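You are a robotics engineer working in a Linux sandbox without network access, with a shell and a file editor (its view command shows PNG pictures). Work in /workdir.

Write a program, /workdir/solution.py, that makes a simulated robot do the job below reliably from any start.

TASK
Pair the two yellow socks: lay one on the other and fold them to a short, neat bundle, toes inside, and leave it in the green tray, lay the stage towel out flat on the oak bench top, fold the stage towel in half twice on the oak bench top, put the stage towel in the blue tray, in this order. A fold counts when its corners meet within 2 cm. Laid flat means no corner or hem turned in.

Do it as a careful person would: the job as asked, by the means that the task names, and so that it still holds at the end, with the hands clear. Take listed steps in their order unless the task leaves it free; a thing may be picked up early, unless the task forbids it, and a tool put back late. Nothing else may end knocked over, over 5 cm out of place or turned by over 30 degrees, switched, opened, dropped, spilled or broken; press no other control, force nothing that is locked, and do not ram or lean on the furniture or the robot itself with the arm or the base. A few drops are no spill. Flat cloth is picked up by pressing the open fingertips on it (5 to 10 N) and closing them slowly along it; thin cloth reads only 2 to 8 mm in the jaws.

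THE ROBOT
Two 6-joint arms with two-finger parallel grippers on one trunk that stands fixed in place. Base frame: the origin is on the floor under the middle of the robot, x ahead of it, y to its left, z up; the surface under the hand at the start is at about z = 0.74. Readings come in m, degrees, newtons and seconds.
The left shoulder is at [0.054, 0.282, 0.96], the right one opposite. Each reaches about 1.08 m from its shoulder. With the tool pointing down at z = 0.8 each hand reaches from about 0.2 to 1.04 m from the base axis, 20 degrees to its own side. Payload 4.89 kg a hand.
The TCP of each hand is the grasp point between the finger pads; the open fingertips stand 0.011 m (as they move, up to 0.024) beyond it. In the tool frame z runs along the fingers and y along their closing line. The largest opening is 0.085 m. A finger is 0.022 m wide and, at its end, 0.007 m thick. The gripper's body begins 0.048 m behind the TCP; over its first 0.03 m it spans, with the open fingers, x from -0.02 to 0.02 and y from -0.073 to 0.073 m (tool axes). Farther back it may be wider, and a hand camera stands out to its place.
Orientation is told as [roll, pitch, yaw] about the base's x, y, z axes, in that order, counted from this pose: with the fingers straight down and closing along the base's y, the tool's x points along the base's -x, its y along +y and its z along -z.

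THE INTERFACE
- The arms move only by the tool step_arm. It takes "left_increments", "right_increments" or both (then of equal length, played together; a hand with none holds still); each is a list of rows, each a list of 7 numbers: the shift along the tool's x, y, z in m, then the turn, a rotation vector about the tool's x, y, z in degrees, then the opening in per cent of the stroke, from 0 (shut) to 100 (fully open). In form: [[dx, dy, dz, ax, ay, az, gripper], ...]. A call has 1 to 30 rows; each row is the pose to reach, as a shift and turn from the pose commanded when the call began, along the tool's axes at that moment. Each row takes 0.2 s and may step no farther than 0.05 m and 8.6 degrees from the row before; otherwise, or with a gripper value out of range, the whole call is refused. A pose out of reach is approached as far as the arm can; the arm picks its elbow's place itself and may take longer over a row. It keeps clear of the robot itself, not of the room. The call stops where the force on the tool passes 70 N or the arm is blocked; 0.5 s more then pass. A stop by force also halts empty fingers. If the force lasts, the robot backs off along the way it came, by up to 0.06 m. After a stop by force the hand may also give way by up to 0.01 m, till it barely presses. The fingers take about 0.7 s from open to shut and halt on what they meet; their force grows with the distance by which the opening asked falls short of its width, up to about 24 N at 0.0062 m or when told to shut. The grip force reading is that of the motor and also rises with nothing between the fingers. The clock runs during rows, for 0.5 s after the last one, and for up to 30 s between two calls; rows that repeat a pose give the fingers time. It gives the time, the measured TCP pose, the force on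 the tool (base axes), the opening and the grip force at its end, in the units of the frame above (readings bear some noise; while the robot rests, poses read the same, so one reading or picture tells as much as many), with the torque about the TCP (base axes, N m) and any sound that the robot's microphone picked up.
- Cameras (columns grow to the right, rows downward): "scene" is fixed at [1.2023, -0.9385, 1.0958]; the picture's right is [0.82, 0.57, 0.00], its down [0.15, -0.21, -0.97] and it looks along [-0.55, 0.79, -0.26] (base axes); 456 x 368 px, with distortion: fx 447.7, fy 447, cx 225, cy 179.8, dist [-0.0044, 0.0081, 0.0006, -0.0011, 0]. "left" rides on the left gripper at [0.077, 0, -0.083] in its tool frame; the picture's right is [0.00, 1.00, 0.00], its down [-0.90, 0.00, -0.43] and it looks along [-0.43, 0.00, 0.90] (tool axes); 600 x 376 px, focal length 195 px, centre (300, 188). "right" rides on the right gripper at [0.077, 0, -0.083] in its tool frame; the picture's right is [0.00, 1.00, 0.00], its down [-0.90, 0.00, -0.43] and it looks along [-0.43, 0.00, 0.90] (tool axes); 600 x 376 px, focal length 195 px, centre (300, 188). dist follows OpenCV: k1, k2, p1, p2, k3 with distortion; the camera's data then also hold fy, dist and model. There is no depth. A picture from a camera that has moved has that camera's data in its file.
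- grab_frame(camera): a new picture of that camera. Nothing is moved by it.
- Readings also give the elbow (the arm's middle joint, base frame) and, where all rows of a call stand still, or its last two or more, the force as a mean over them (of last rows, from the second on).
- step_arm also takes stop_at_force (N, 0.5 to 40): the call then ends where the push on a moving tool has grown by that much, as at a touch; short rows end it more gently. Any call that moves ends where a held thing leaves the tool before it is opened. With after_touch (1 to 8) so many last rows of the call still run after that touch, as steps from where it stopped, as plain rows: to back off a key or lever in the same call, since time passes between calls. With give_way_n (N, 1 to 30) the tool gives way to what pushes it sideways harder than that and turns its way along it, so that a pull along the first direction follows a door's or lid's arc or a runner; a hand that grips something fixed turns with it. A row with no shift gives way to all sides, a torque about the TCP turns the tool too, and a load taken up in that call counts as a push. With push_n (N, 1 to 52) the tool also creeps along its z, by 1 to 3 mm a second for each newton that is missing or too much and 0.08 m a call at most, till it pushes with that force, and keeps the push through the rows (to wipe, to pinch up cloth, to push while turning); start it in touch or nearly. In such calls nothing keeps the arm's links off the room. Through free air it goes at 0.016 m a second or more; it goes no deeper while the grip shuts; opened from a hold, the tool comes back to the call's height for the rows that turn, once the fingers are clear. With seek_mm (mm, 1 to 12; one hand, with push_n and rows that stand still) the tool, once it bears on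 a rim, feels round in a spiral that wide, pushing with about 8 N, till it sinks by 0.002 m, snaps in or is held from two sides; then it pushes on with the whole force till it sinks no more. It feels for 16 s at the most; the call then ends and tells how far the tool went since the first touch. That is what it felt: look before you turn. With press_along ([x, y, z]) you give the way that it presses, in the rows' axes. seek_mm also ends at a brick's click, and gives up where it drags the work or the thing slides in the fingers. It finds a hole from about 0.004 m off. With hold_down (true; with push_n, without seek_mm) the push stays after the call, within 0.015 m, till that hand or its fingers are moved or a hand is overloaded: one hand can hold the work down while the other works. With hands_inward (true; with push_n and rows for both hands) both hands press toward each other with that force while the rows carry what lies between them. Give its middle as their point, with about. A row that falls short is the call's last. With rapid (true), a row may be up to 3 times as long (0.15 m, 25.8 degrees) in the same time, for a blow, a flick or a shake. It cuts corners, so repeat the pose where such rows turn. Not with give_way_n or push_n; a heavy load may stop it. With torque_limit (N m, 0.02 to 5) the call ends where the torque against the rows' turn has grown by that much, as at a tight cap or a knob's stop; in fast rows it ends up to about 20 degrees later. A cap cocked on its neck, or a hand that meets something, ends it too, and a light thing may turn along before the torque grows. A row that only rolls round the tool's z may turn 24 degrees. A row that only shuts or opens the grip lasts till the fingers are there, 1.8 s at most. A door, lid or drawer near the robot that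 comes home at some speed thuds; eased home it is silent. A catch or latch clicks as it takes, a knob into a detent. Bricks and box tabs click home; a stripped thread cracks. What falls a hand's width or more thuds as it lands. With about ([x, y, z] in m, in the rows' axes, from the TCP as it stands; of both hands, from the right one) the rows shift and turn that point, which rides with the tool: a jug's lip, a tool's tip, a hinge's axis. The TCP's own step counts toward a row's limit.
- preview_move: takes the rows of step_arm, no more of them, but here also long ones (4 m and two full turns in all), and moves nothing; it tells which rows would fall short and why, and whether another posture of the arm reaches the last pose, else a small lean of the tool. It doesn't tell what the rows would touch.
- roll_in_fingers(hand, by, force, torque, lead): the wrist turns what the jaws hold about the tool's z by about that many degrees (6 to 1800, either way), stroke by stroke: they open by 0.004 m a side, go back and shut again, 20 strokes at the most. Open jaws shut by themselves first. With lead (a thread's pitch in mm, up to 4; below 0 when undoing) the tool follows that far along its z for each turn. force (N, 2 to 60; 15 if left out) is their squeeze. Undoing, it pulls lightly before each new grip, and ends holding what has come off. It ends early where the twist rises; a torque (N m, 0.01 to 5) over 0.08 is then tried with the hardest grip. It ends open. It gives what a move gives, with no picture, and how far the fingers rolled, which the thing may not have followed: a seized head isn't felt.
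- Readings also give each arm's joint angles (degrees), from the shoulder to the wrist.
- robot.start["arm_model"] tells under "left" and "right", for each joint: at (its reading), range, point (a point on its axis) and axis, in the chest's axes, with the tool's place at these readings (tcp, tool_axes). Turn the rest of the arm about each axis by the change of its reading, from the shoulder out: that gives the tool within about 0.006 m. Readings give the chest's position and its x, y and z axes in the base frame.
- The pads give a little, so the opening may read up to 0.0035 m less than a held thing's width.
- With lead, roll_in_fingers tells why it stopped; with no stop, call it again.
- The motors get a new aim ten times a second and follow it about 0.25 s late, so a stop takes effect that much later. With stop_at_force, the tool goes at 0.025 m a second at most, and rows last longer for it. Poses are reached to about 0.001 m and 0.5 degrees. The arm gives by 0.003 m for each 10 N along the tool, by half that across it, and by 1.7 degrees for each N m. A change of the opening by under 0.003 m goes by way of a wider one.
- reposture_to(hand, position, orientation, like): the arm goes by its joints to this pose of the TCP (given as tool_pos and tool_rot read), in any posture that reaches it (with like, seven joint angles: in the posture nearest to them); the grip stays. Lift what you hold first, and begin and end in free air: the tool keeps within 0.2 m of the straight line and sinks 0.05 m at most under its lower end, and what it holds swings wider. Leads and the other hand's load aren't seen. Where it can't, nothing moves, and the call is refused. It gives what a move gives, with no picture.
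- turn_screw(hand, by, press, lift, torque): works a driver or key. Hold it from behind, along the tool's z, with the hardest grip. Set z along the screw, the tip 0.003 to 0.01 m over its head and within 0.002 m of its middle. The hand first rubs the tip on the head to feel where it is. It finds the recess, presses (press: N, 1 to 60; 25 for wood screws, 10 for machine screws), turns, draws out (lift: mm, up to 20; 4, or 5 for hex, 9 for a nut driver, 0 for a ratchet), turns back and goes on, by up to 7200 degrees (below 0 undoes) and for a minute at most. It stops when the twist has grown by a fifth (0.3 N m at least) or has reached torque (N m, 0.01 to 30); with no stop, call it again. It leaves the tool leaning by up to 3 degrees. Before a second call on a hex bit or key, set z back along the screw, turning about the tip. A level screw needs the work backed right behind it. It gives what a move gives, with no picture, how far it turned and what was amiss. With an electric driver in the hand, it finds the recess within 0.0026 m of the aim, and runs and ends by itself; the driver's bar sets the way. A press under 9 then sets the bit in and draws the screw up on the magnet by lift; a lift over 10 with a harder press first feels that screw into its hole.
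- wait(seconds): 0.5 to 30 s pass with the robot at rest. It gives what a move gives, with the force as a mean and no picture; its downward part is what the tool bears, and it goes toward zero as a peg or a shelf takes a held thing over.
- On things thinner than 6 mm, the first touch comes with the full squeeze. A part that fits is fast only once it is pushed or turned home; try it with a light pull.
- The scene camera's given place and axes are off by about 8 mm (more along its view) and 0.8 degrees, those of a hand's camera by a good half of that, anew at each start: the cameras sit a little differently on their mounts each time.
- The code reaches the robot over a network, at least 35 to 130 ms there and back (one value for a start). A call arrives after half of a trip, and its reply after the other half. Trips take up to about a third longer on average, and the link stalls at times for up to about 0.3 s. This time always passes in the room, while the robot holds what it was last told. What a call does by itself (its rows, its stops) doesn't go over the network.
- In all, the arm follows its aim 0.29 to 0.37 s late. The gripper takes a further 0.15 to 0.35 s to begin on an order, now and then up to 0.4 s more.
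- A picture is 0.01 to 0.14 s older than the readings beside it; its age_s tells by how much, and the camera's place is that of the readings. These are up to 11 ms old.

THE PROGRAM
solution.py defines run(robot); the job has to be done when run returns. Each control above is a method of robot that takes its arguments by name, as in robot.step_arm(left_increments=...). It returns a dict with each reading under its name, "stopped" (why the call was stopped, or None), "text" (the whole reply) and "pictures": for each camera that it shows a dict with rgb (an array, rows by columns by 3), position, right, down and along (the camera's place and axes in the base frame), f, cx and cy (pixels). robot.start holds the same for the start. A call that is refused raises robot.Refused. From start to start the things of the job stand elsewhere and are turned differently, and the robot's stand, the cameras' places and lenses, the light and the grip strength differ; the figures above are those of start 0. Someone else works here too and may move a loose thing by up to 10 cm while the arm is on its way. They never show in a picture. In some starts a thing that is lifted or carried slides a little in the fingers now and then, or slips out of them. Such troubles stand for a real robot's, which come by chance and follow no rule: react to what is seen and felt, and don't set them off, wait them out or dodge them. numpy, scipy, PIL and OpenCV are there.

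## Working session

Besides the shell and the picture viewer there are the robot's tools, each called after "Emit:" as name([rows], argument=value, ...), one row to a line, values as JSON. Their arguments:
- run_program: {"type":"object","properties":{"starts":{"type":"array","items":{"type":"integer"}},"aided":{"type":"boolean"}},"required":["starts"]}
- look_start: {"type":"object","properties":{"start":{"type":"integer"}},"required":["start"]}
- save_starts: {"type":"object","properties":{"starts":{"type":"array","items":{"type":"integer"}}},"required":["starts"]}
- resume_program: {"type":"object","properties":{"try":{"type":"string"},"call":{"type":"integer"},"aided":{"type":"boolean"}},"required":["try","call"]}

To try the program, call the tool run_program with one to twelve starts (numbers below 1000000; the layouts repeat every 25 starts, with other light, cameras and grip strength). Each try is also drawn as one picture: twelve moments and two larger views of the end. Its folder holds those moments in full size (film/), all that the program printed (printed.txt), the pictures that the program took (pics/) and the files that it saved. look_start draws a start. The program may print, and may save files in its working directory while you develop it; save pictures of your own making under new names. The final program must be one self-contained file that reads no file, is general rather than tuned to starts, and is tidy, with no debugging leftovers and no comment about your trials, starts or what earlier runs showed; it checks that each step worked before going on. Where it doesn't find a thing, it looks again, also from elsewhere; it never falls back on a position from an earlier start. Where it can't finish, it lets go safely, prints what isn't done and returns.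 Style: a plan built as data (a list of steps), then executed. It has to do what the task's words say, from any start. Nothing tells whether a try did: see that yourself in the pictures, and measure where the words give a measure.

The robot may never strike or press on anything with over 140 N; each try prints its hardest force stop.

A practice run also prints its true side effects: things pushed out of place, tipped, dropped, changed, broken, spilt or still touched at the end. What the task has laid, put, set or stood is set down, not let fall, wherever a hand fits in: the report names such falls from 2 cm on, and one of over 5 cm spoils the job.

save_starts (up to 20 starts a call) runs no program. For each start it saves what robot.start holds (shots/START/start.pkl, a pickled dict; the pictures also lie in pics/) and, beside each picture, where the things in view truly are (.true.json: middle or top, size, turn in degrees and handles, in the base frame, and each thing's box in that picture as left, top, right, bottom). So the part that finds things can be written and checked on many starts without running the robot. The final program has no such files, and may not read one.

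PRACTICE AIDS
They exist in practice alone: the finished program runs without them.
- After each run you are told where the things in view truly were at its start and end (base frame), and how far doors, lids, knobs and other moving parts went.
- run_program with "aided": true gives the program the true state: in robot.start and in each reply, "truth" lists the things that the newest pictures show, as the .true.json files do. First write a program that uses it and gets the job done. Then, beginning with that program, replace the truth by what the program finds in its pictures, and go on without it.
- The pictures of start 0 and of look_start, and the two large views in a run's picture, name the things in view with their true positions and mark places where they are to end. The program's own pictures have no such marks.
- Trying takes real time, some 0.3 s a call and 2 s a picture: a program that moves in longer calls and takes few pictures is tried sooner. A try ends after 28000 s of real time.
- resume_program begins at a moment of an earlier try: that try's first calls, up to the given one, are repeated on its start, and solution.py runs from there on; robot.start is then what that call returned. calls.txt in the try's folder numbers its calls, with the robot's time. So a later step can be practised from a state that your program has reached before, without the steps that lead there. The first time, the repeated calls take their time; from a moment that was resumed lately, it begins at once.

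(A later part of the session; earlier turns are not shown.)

View /workdir/view/traycorner.png

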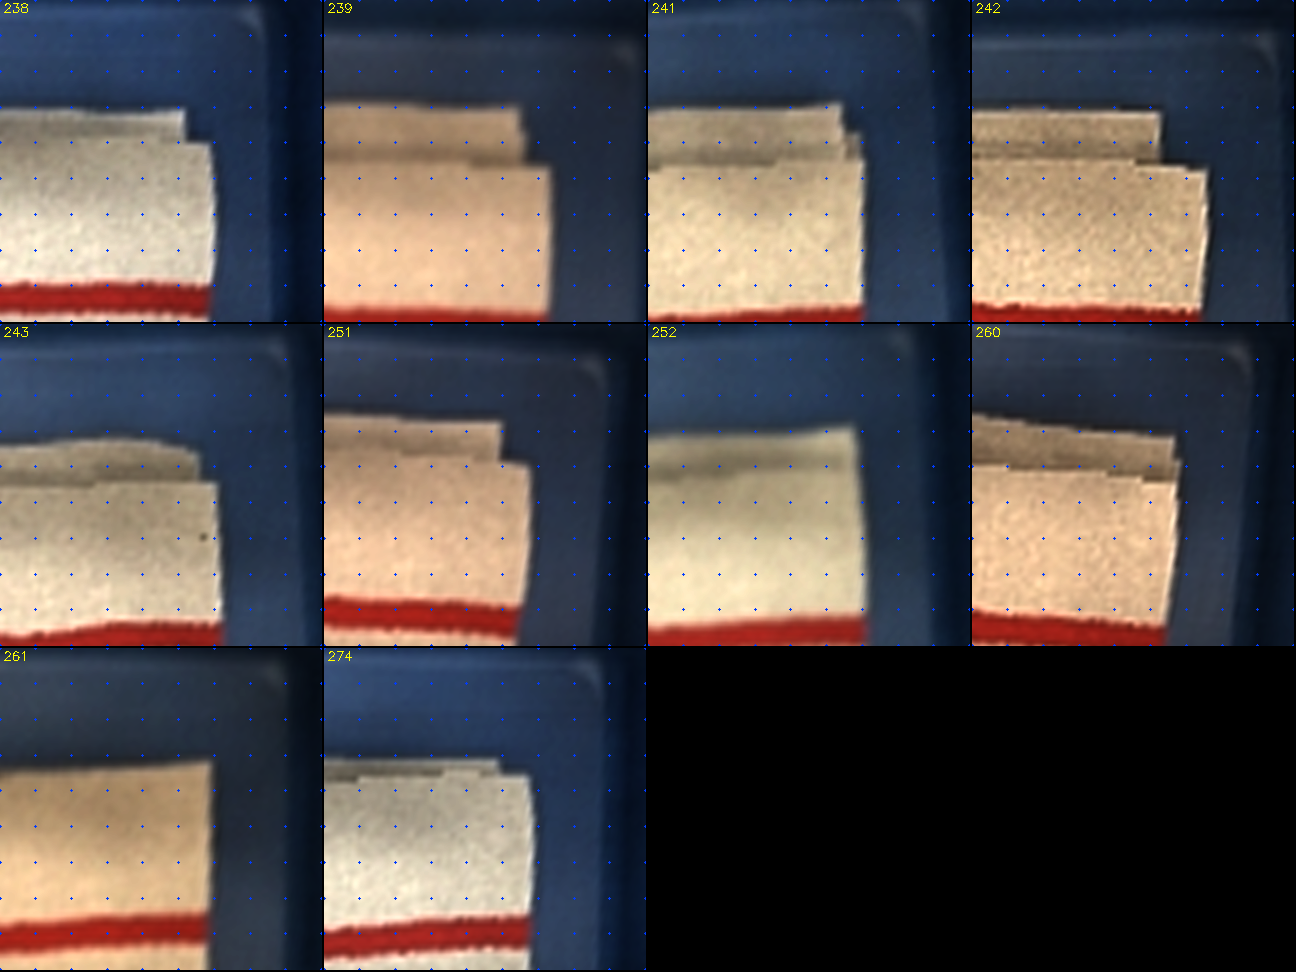

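View /workdir/view/a.png

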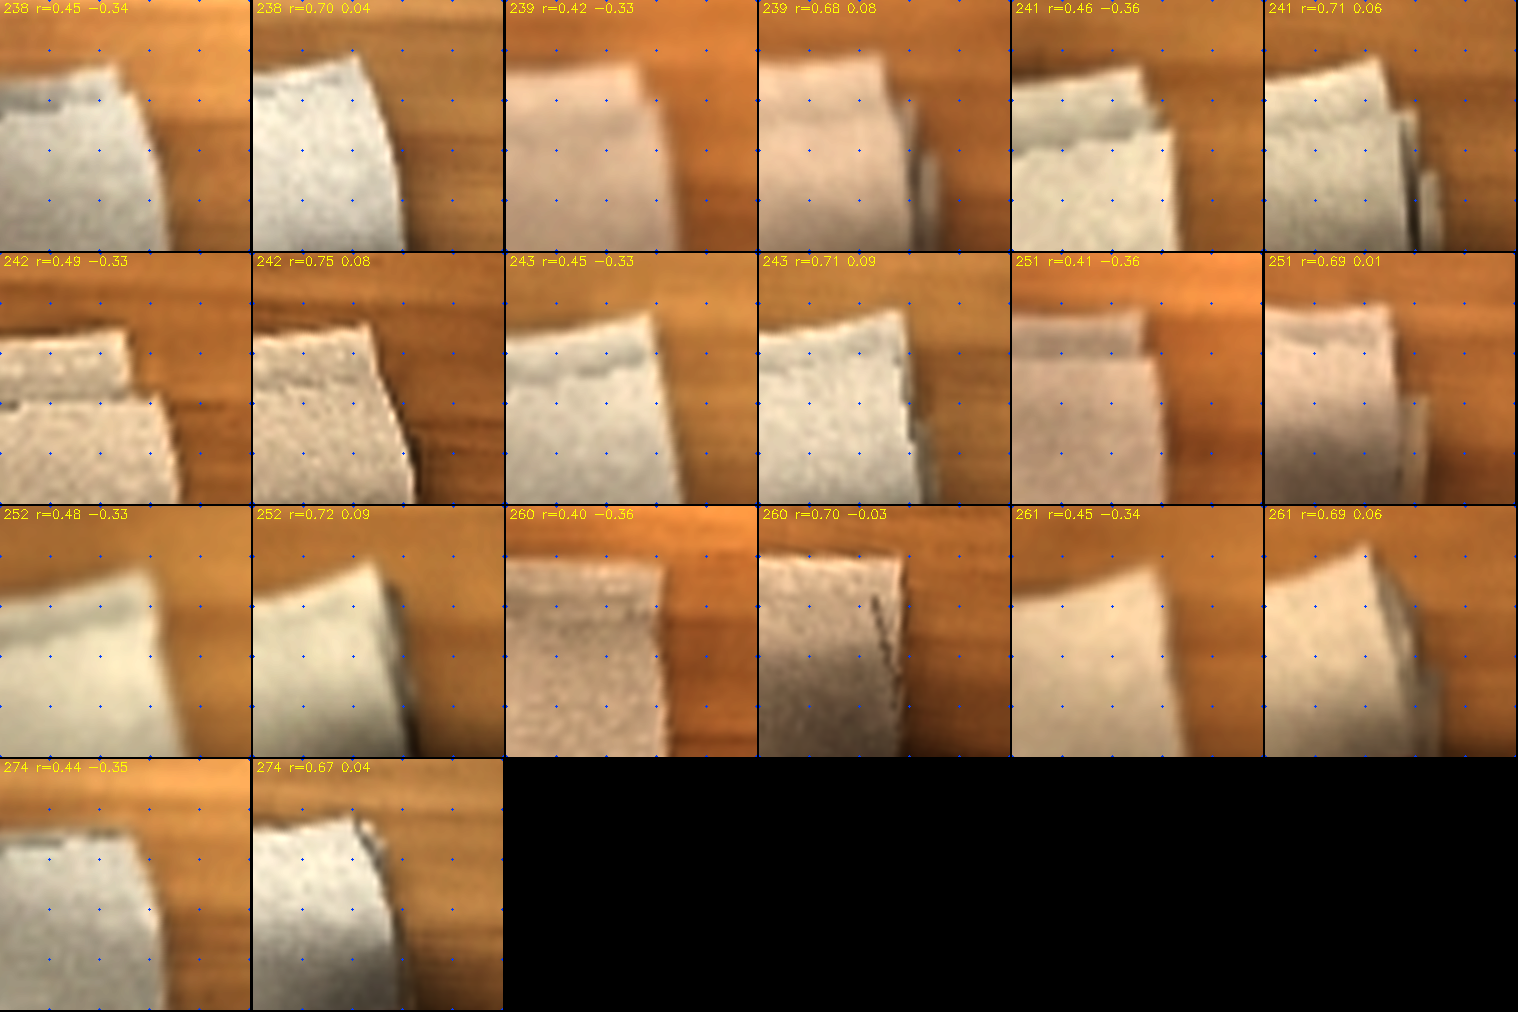

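View /workdir/view/half.png

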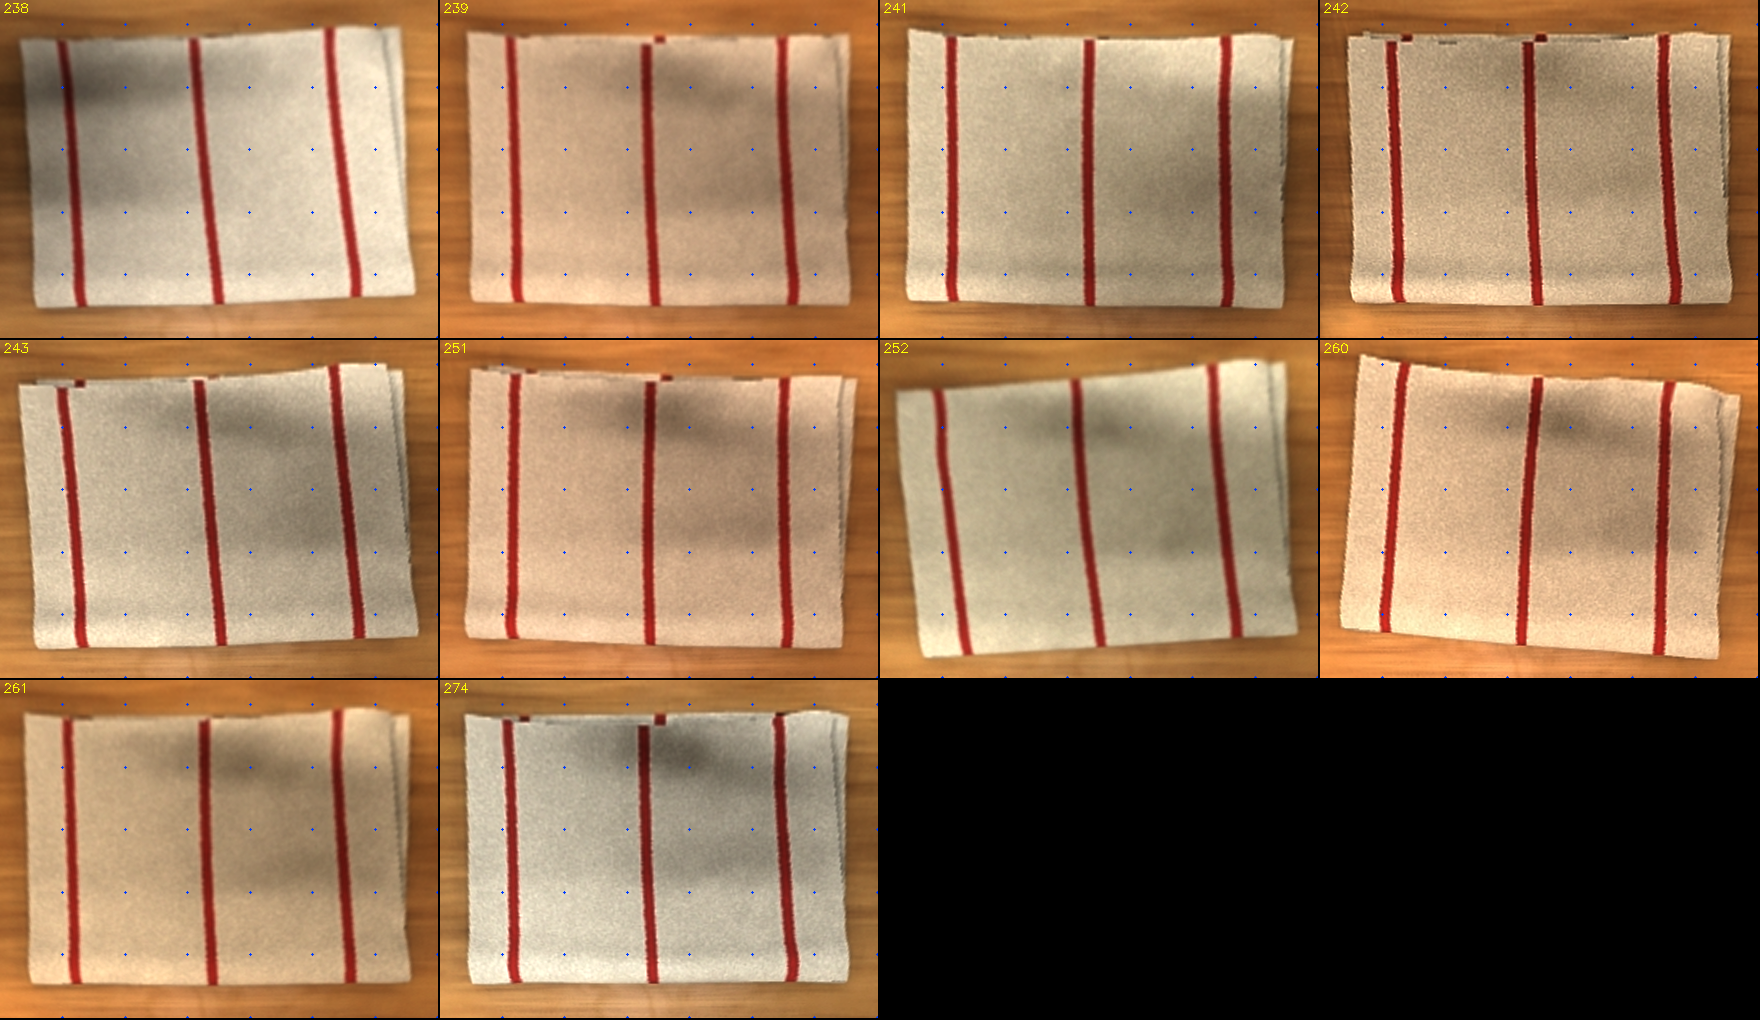

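View /workdir/view/flat.png

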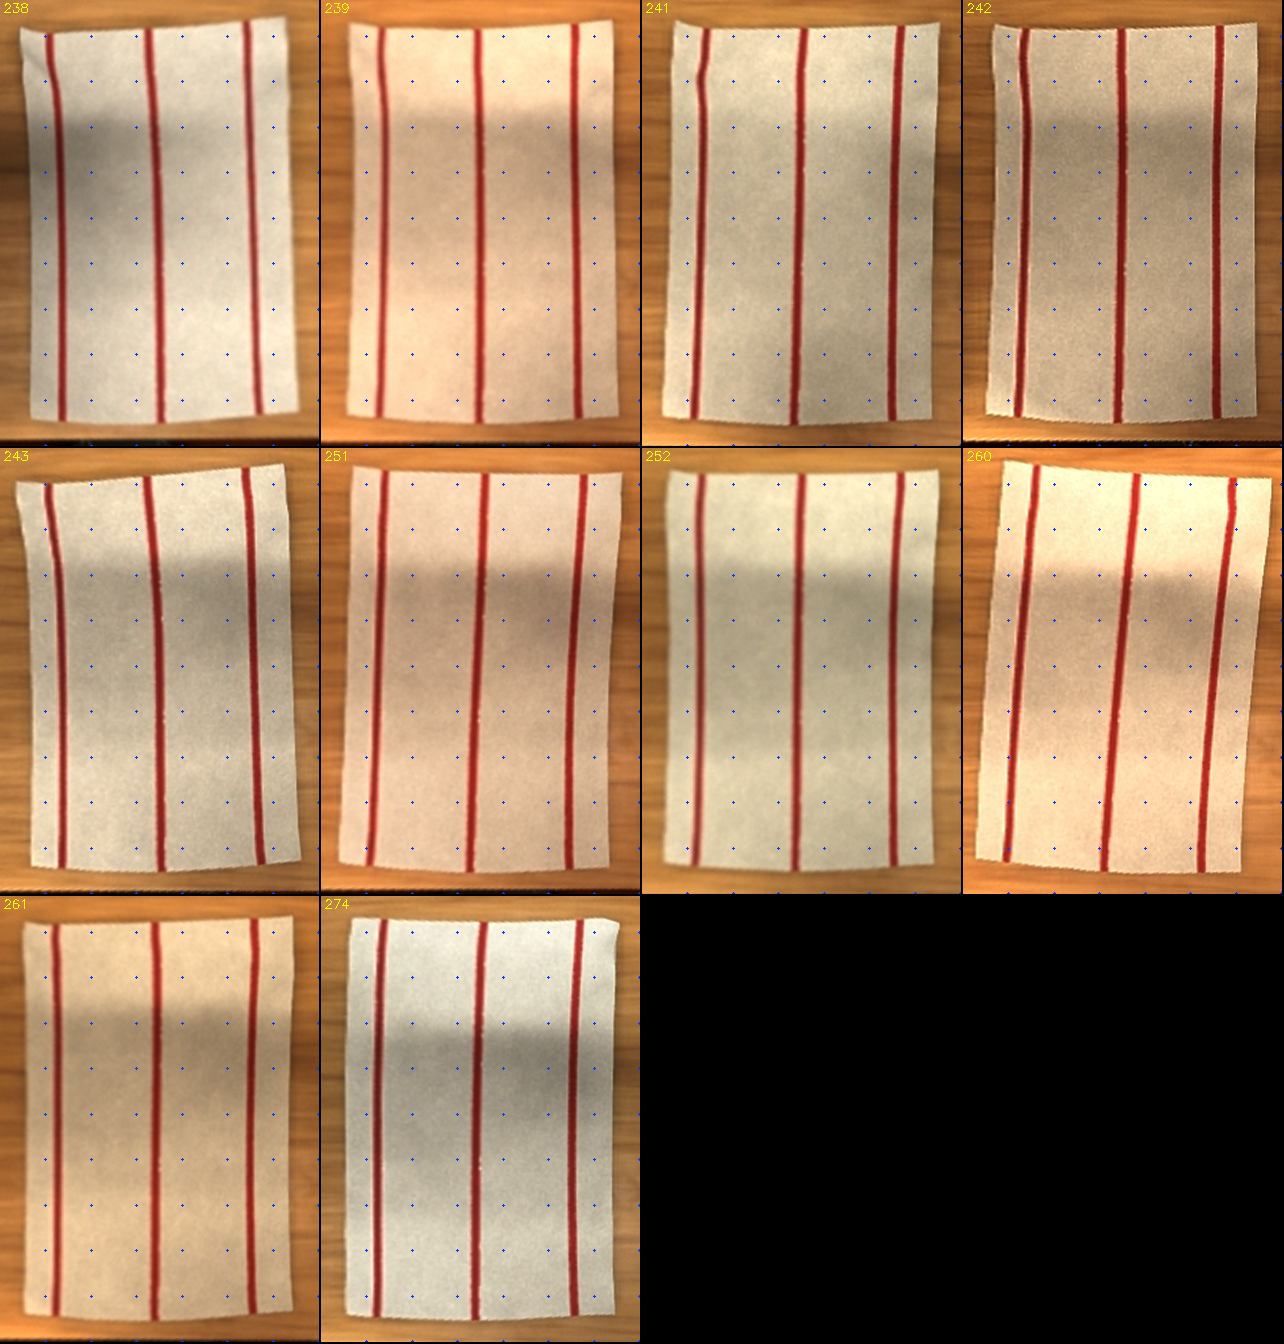

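View /workdir/view/bundle.png

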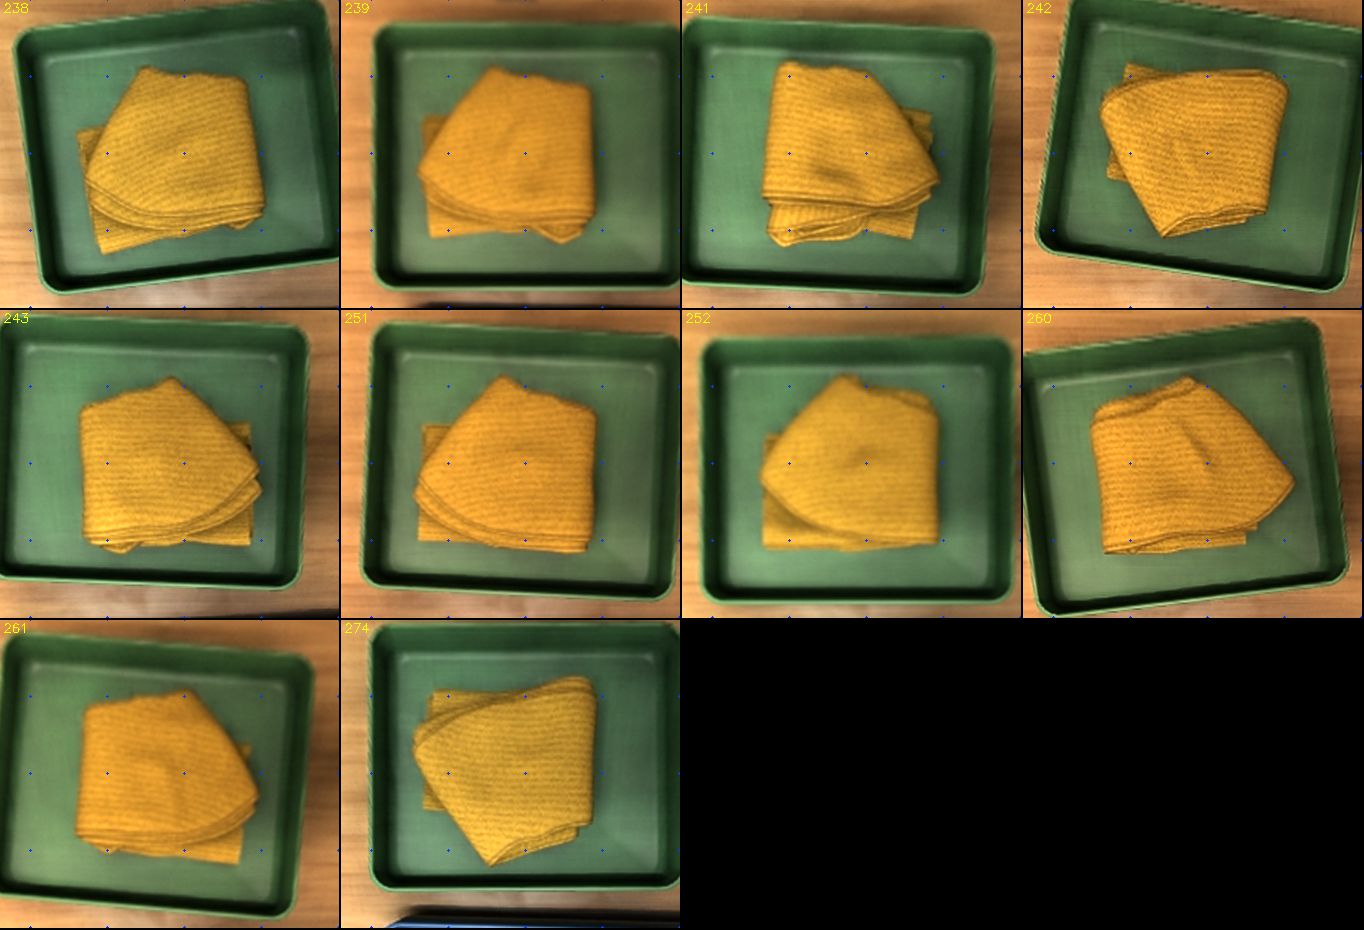

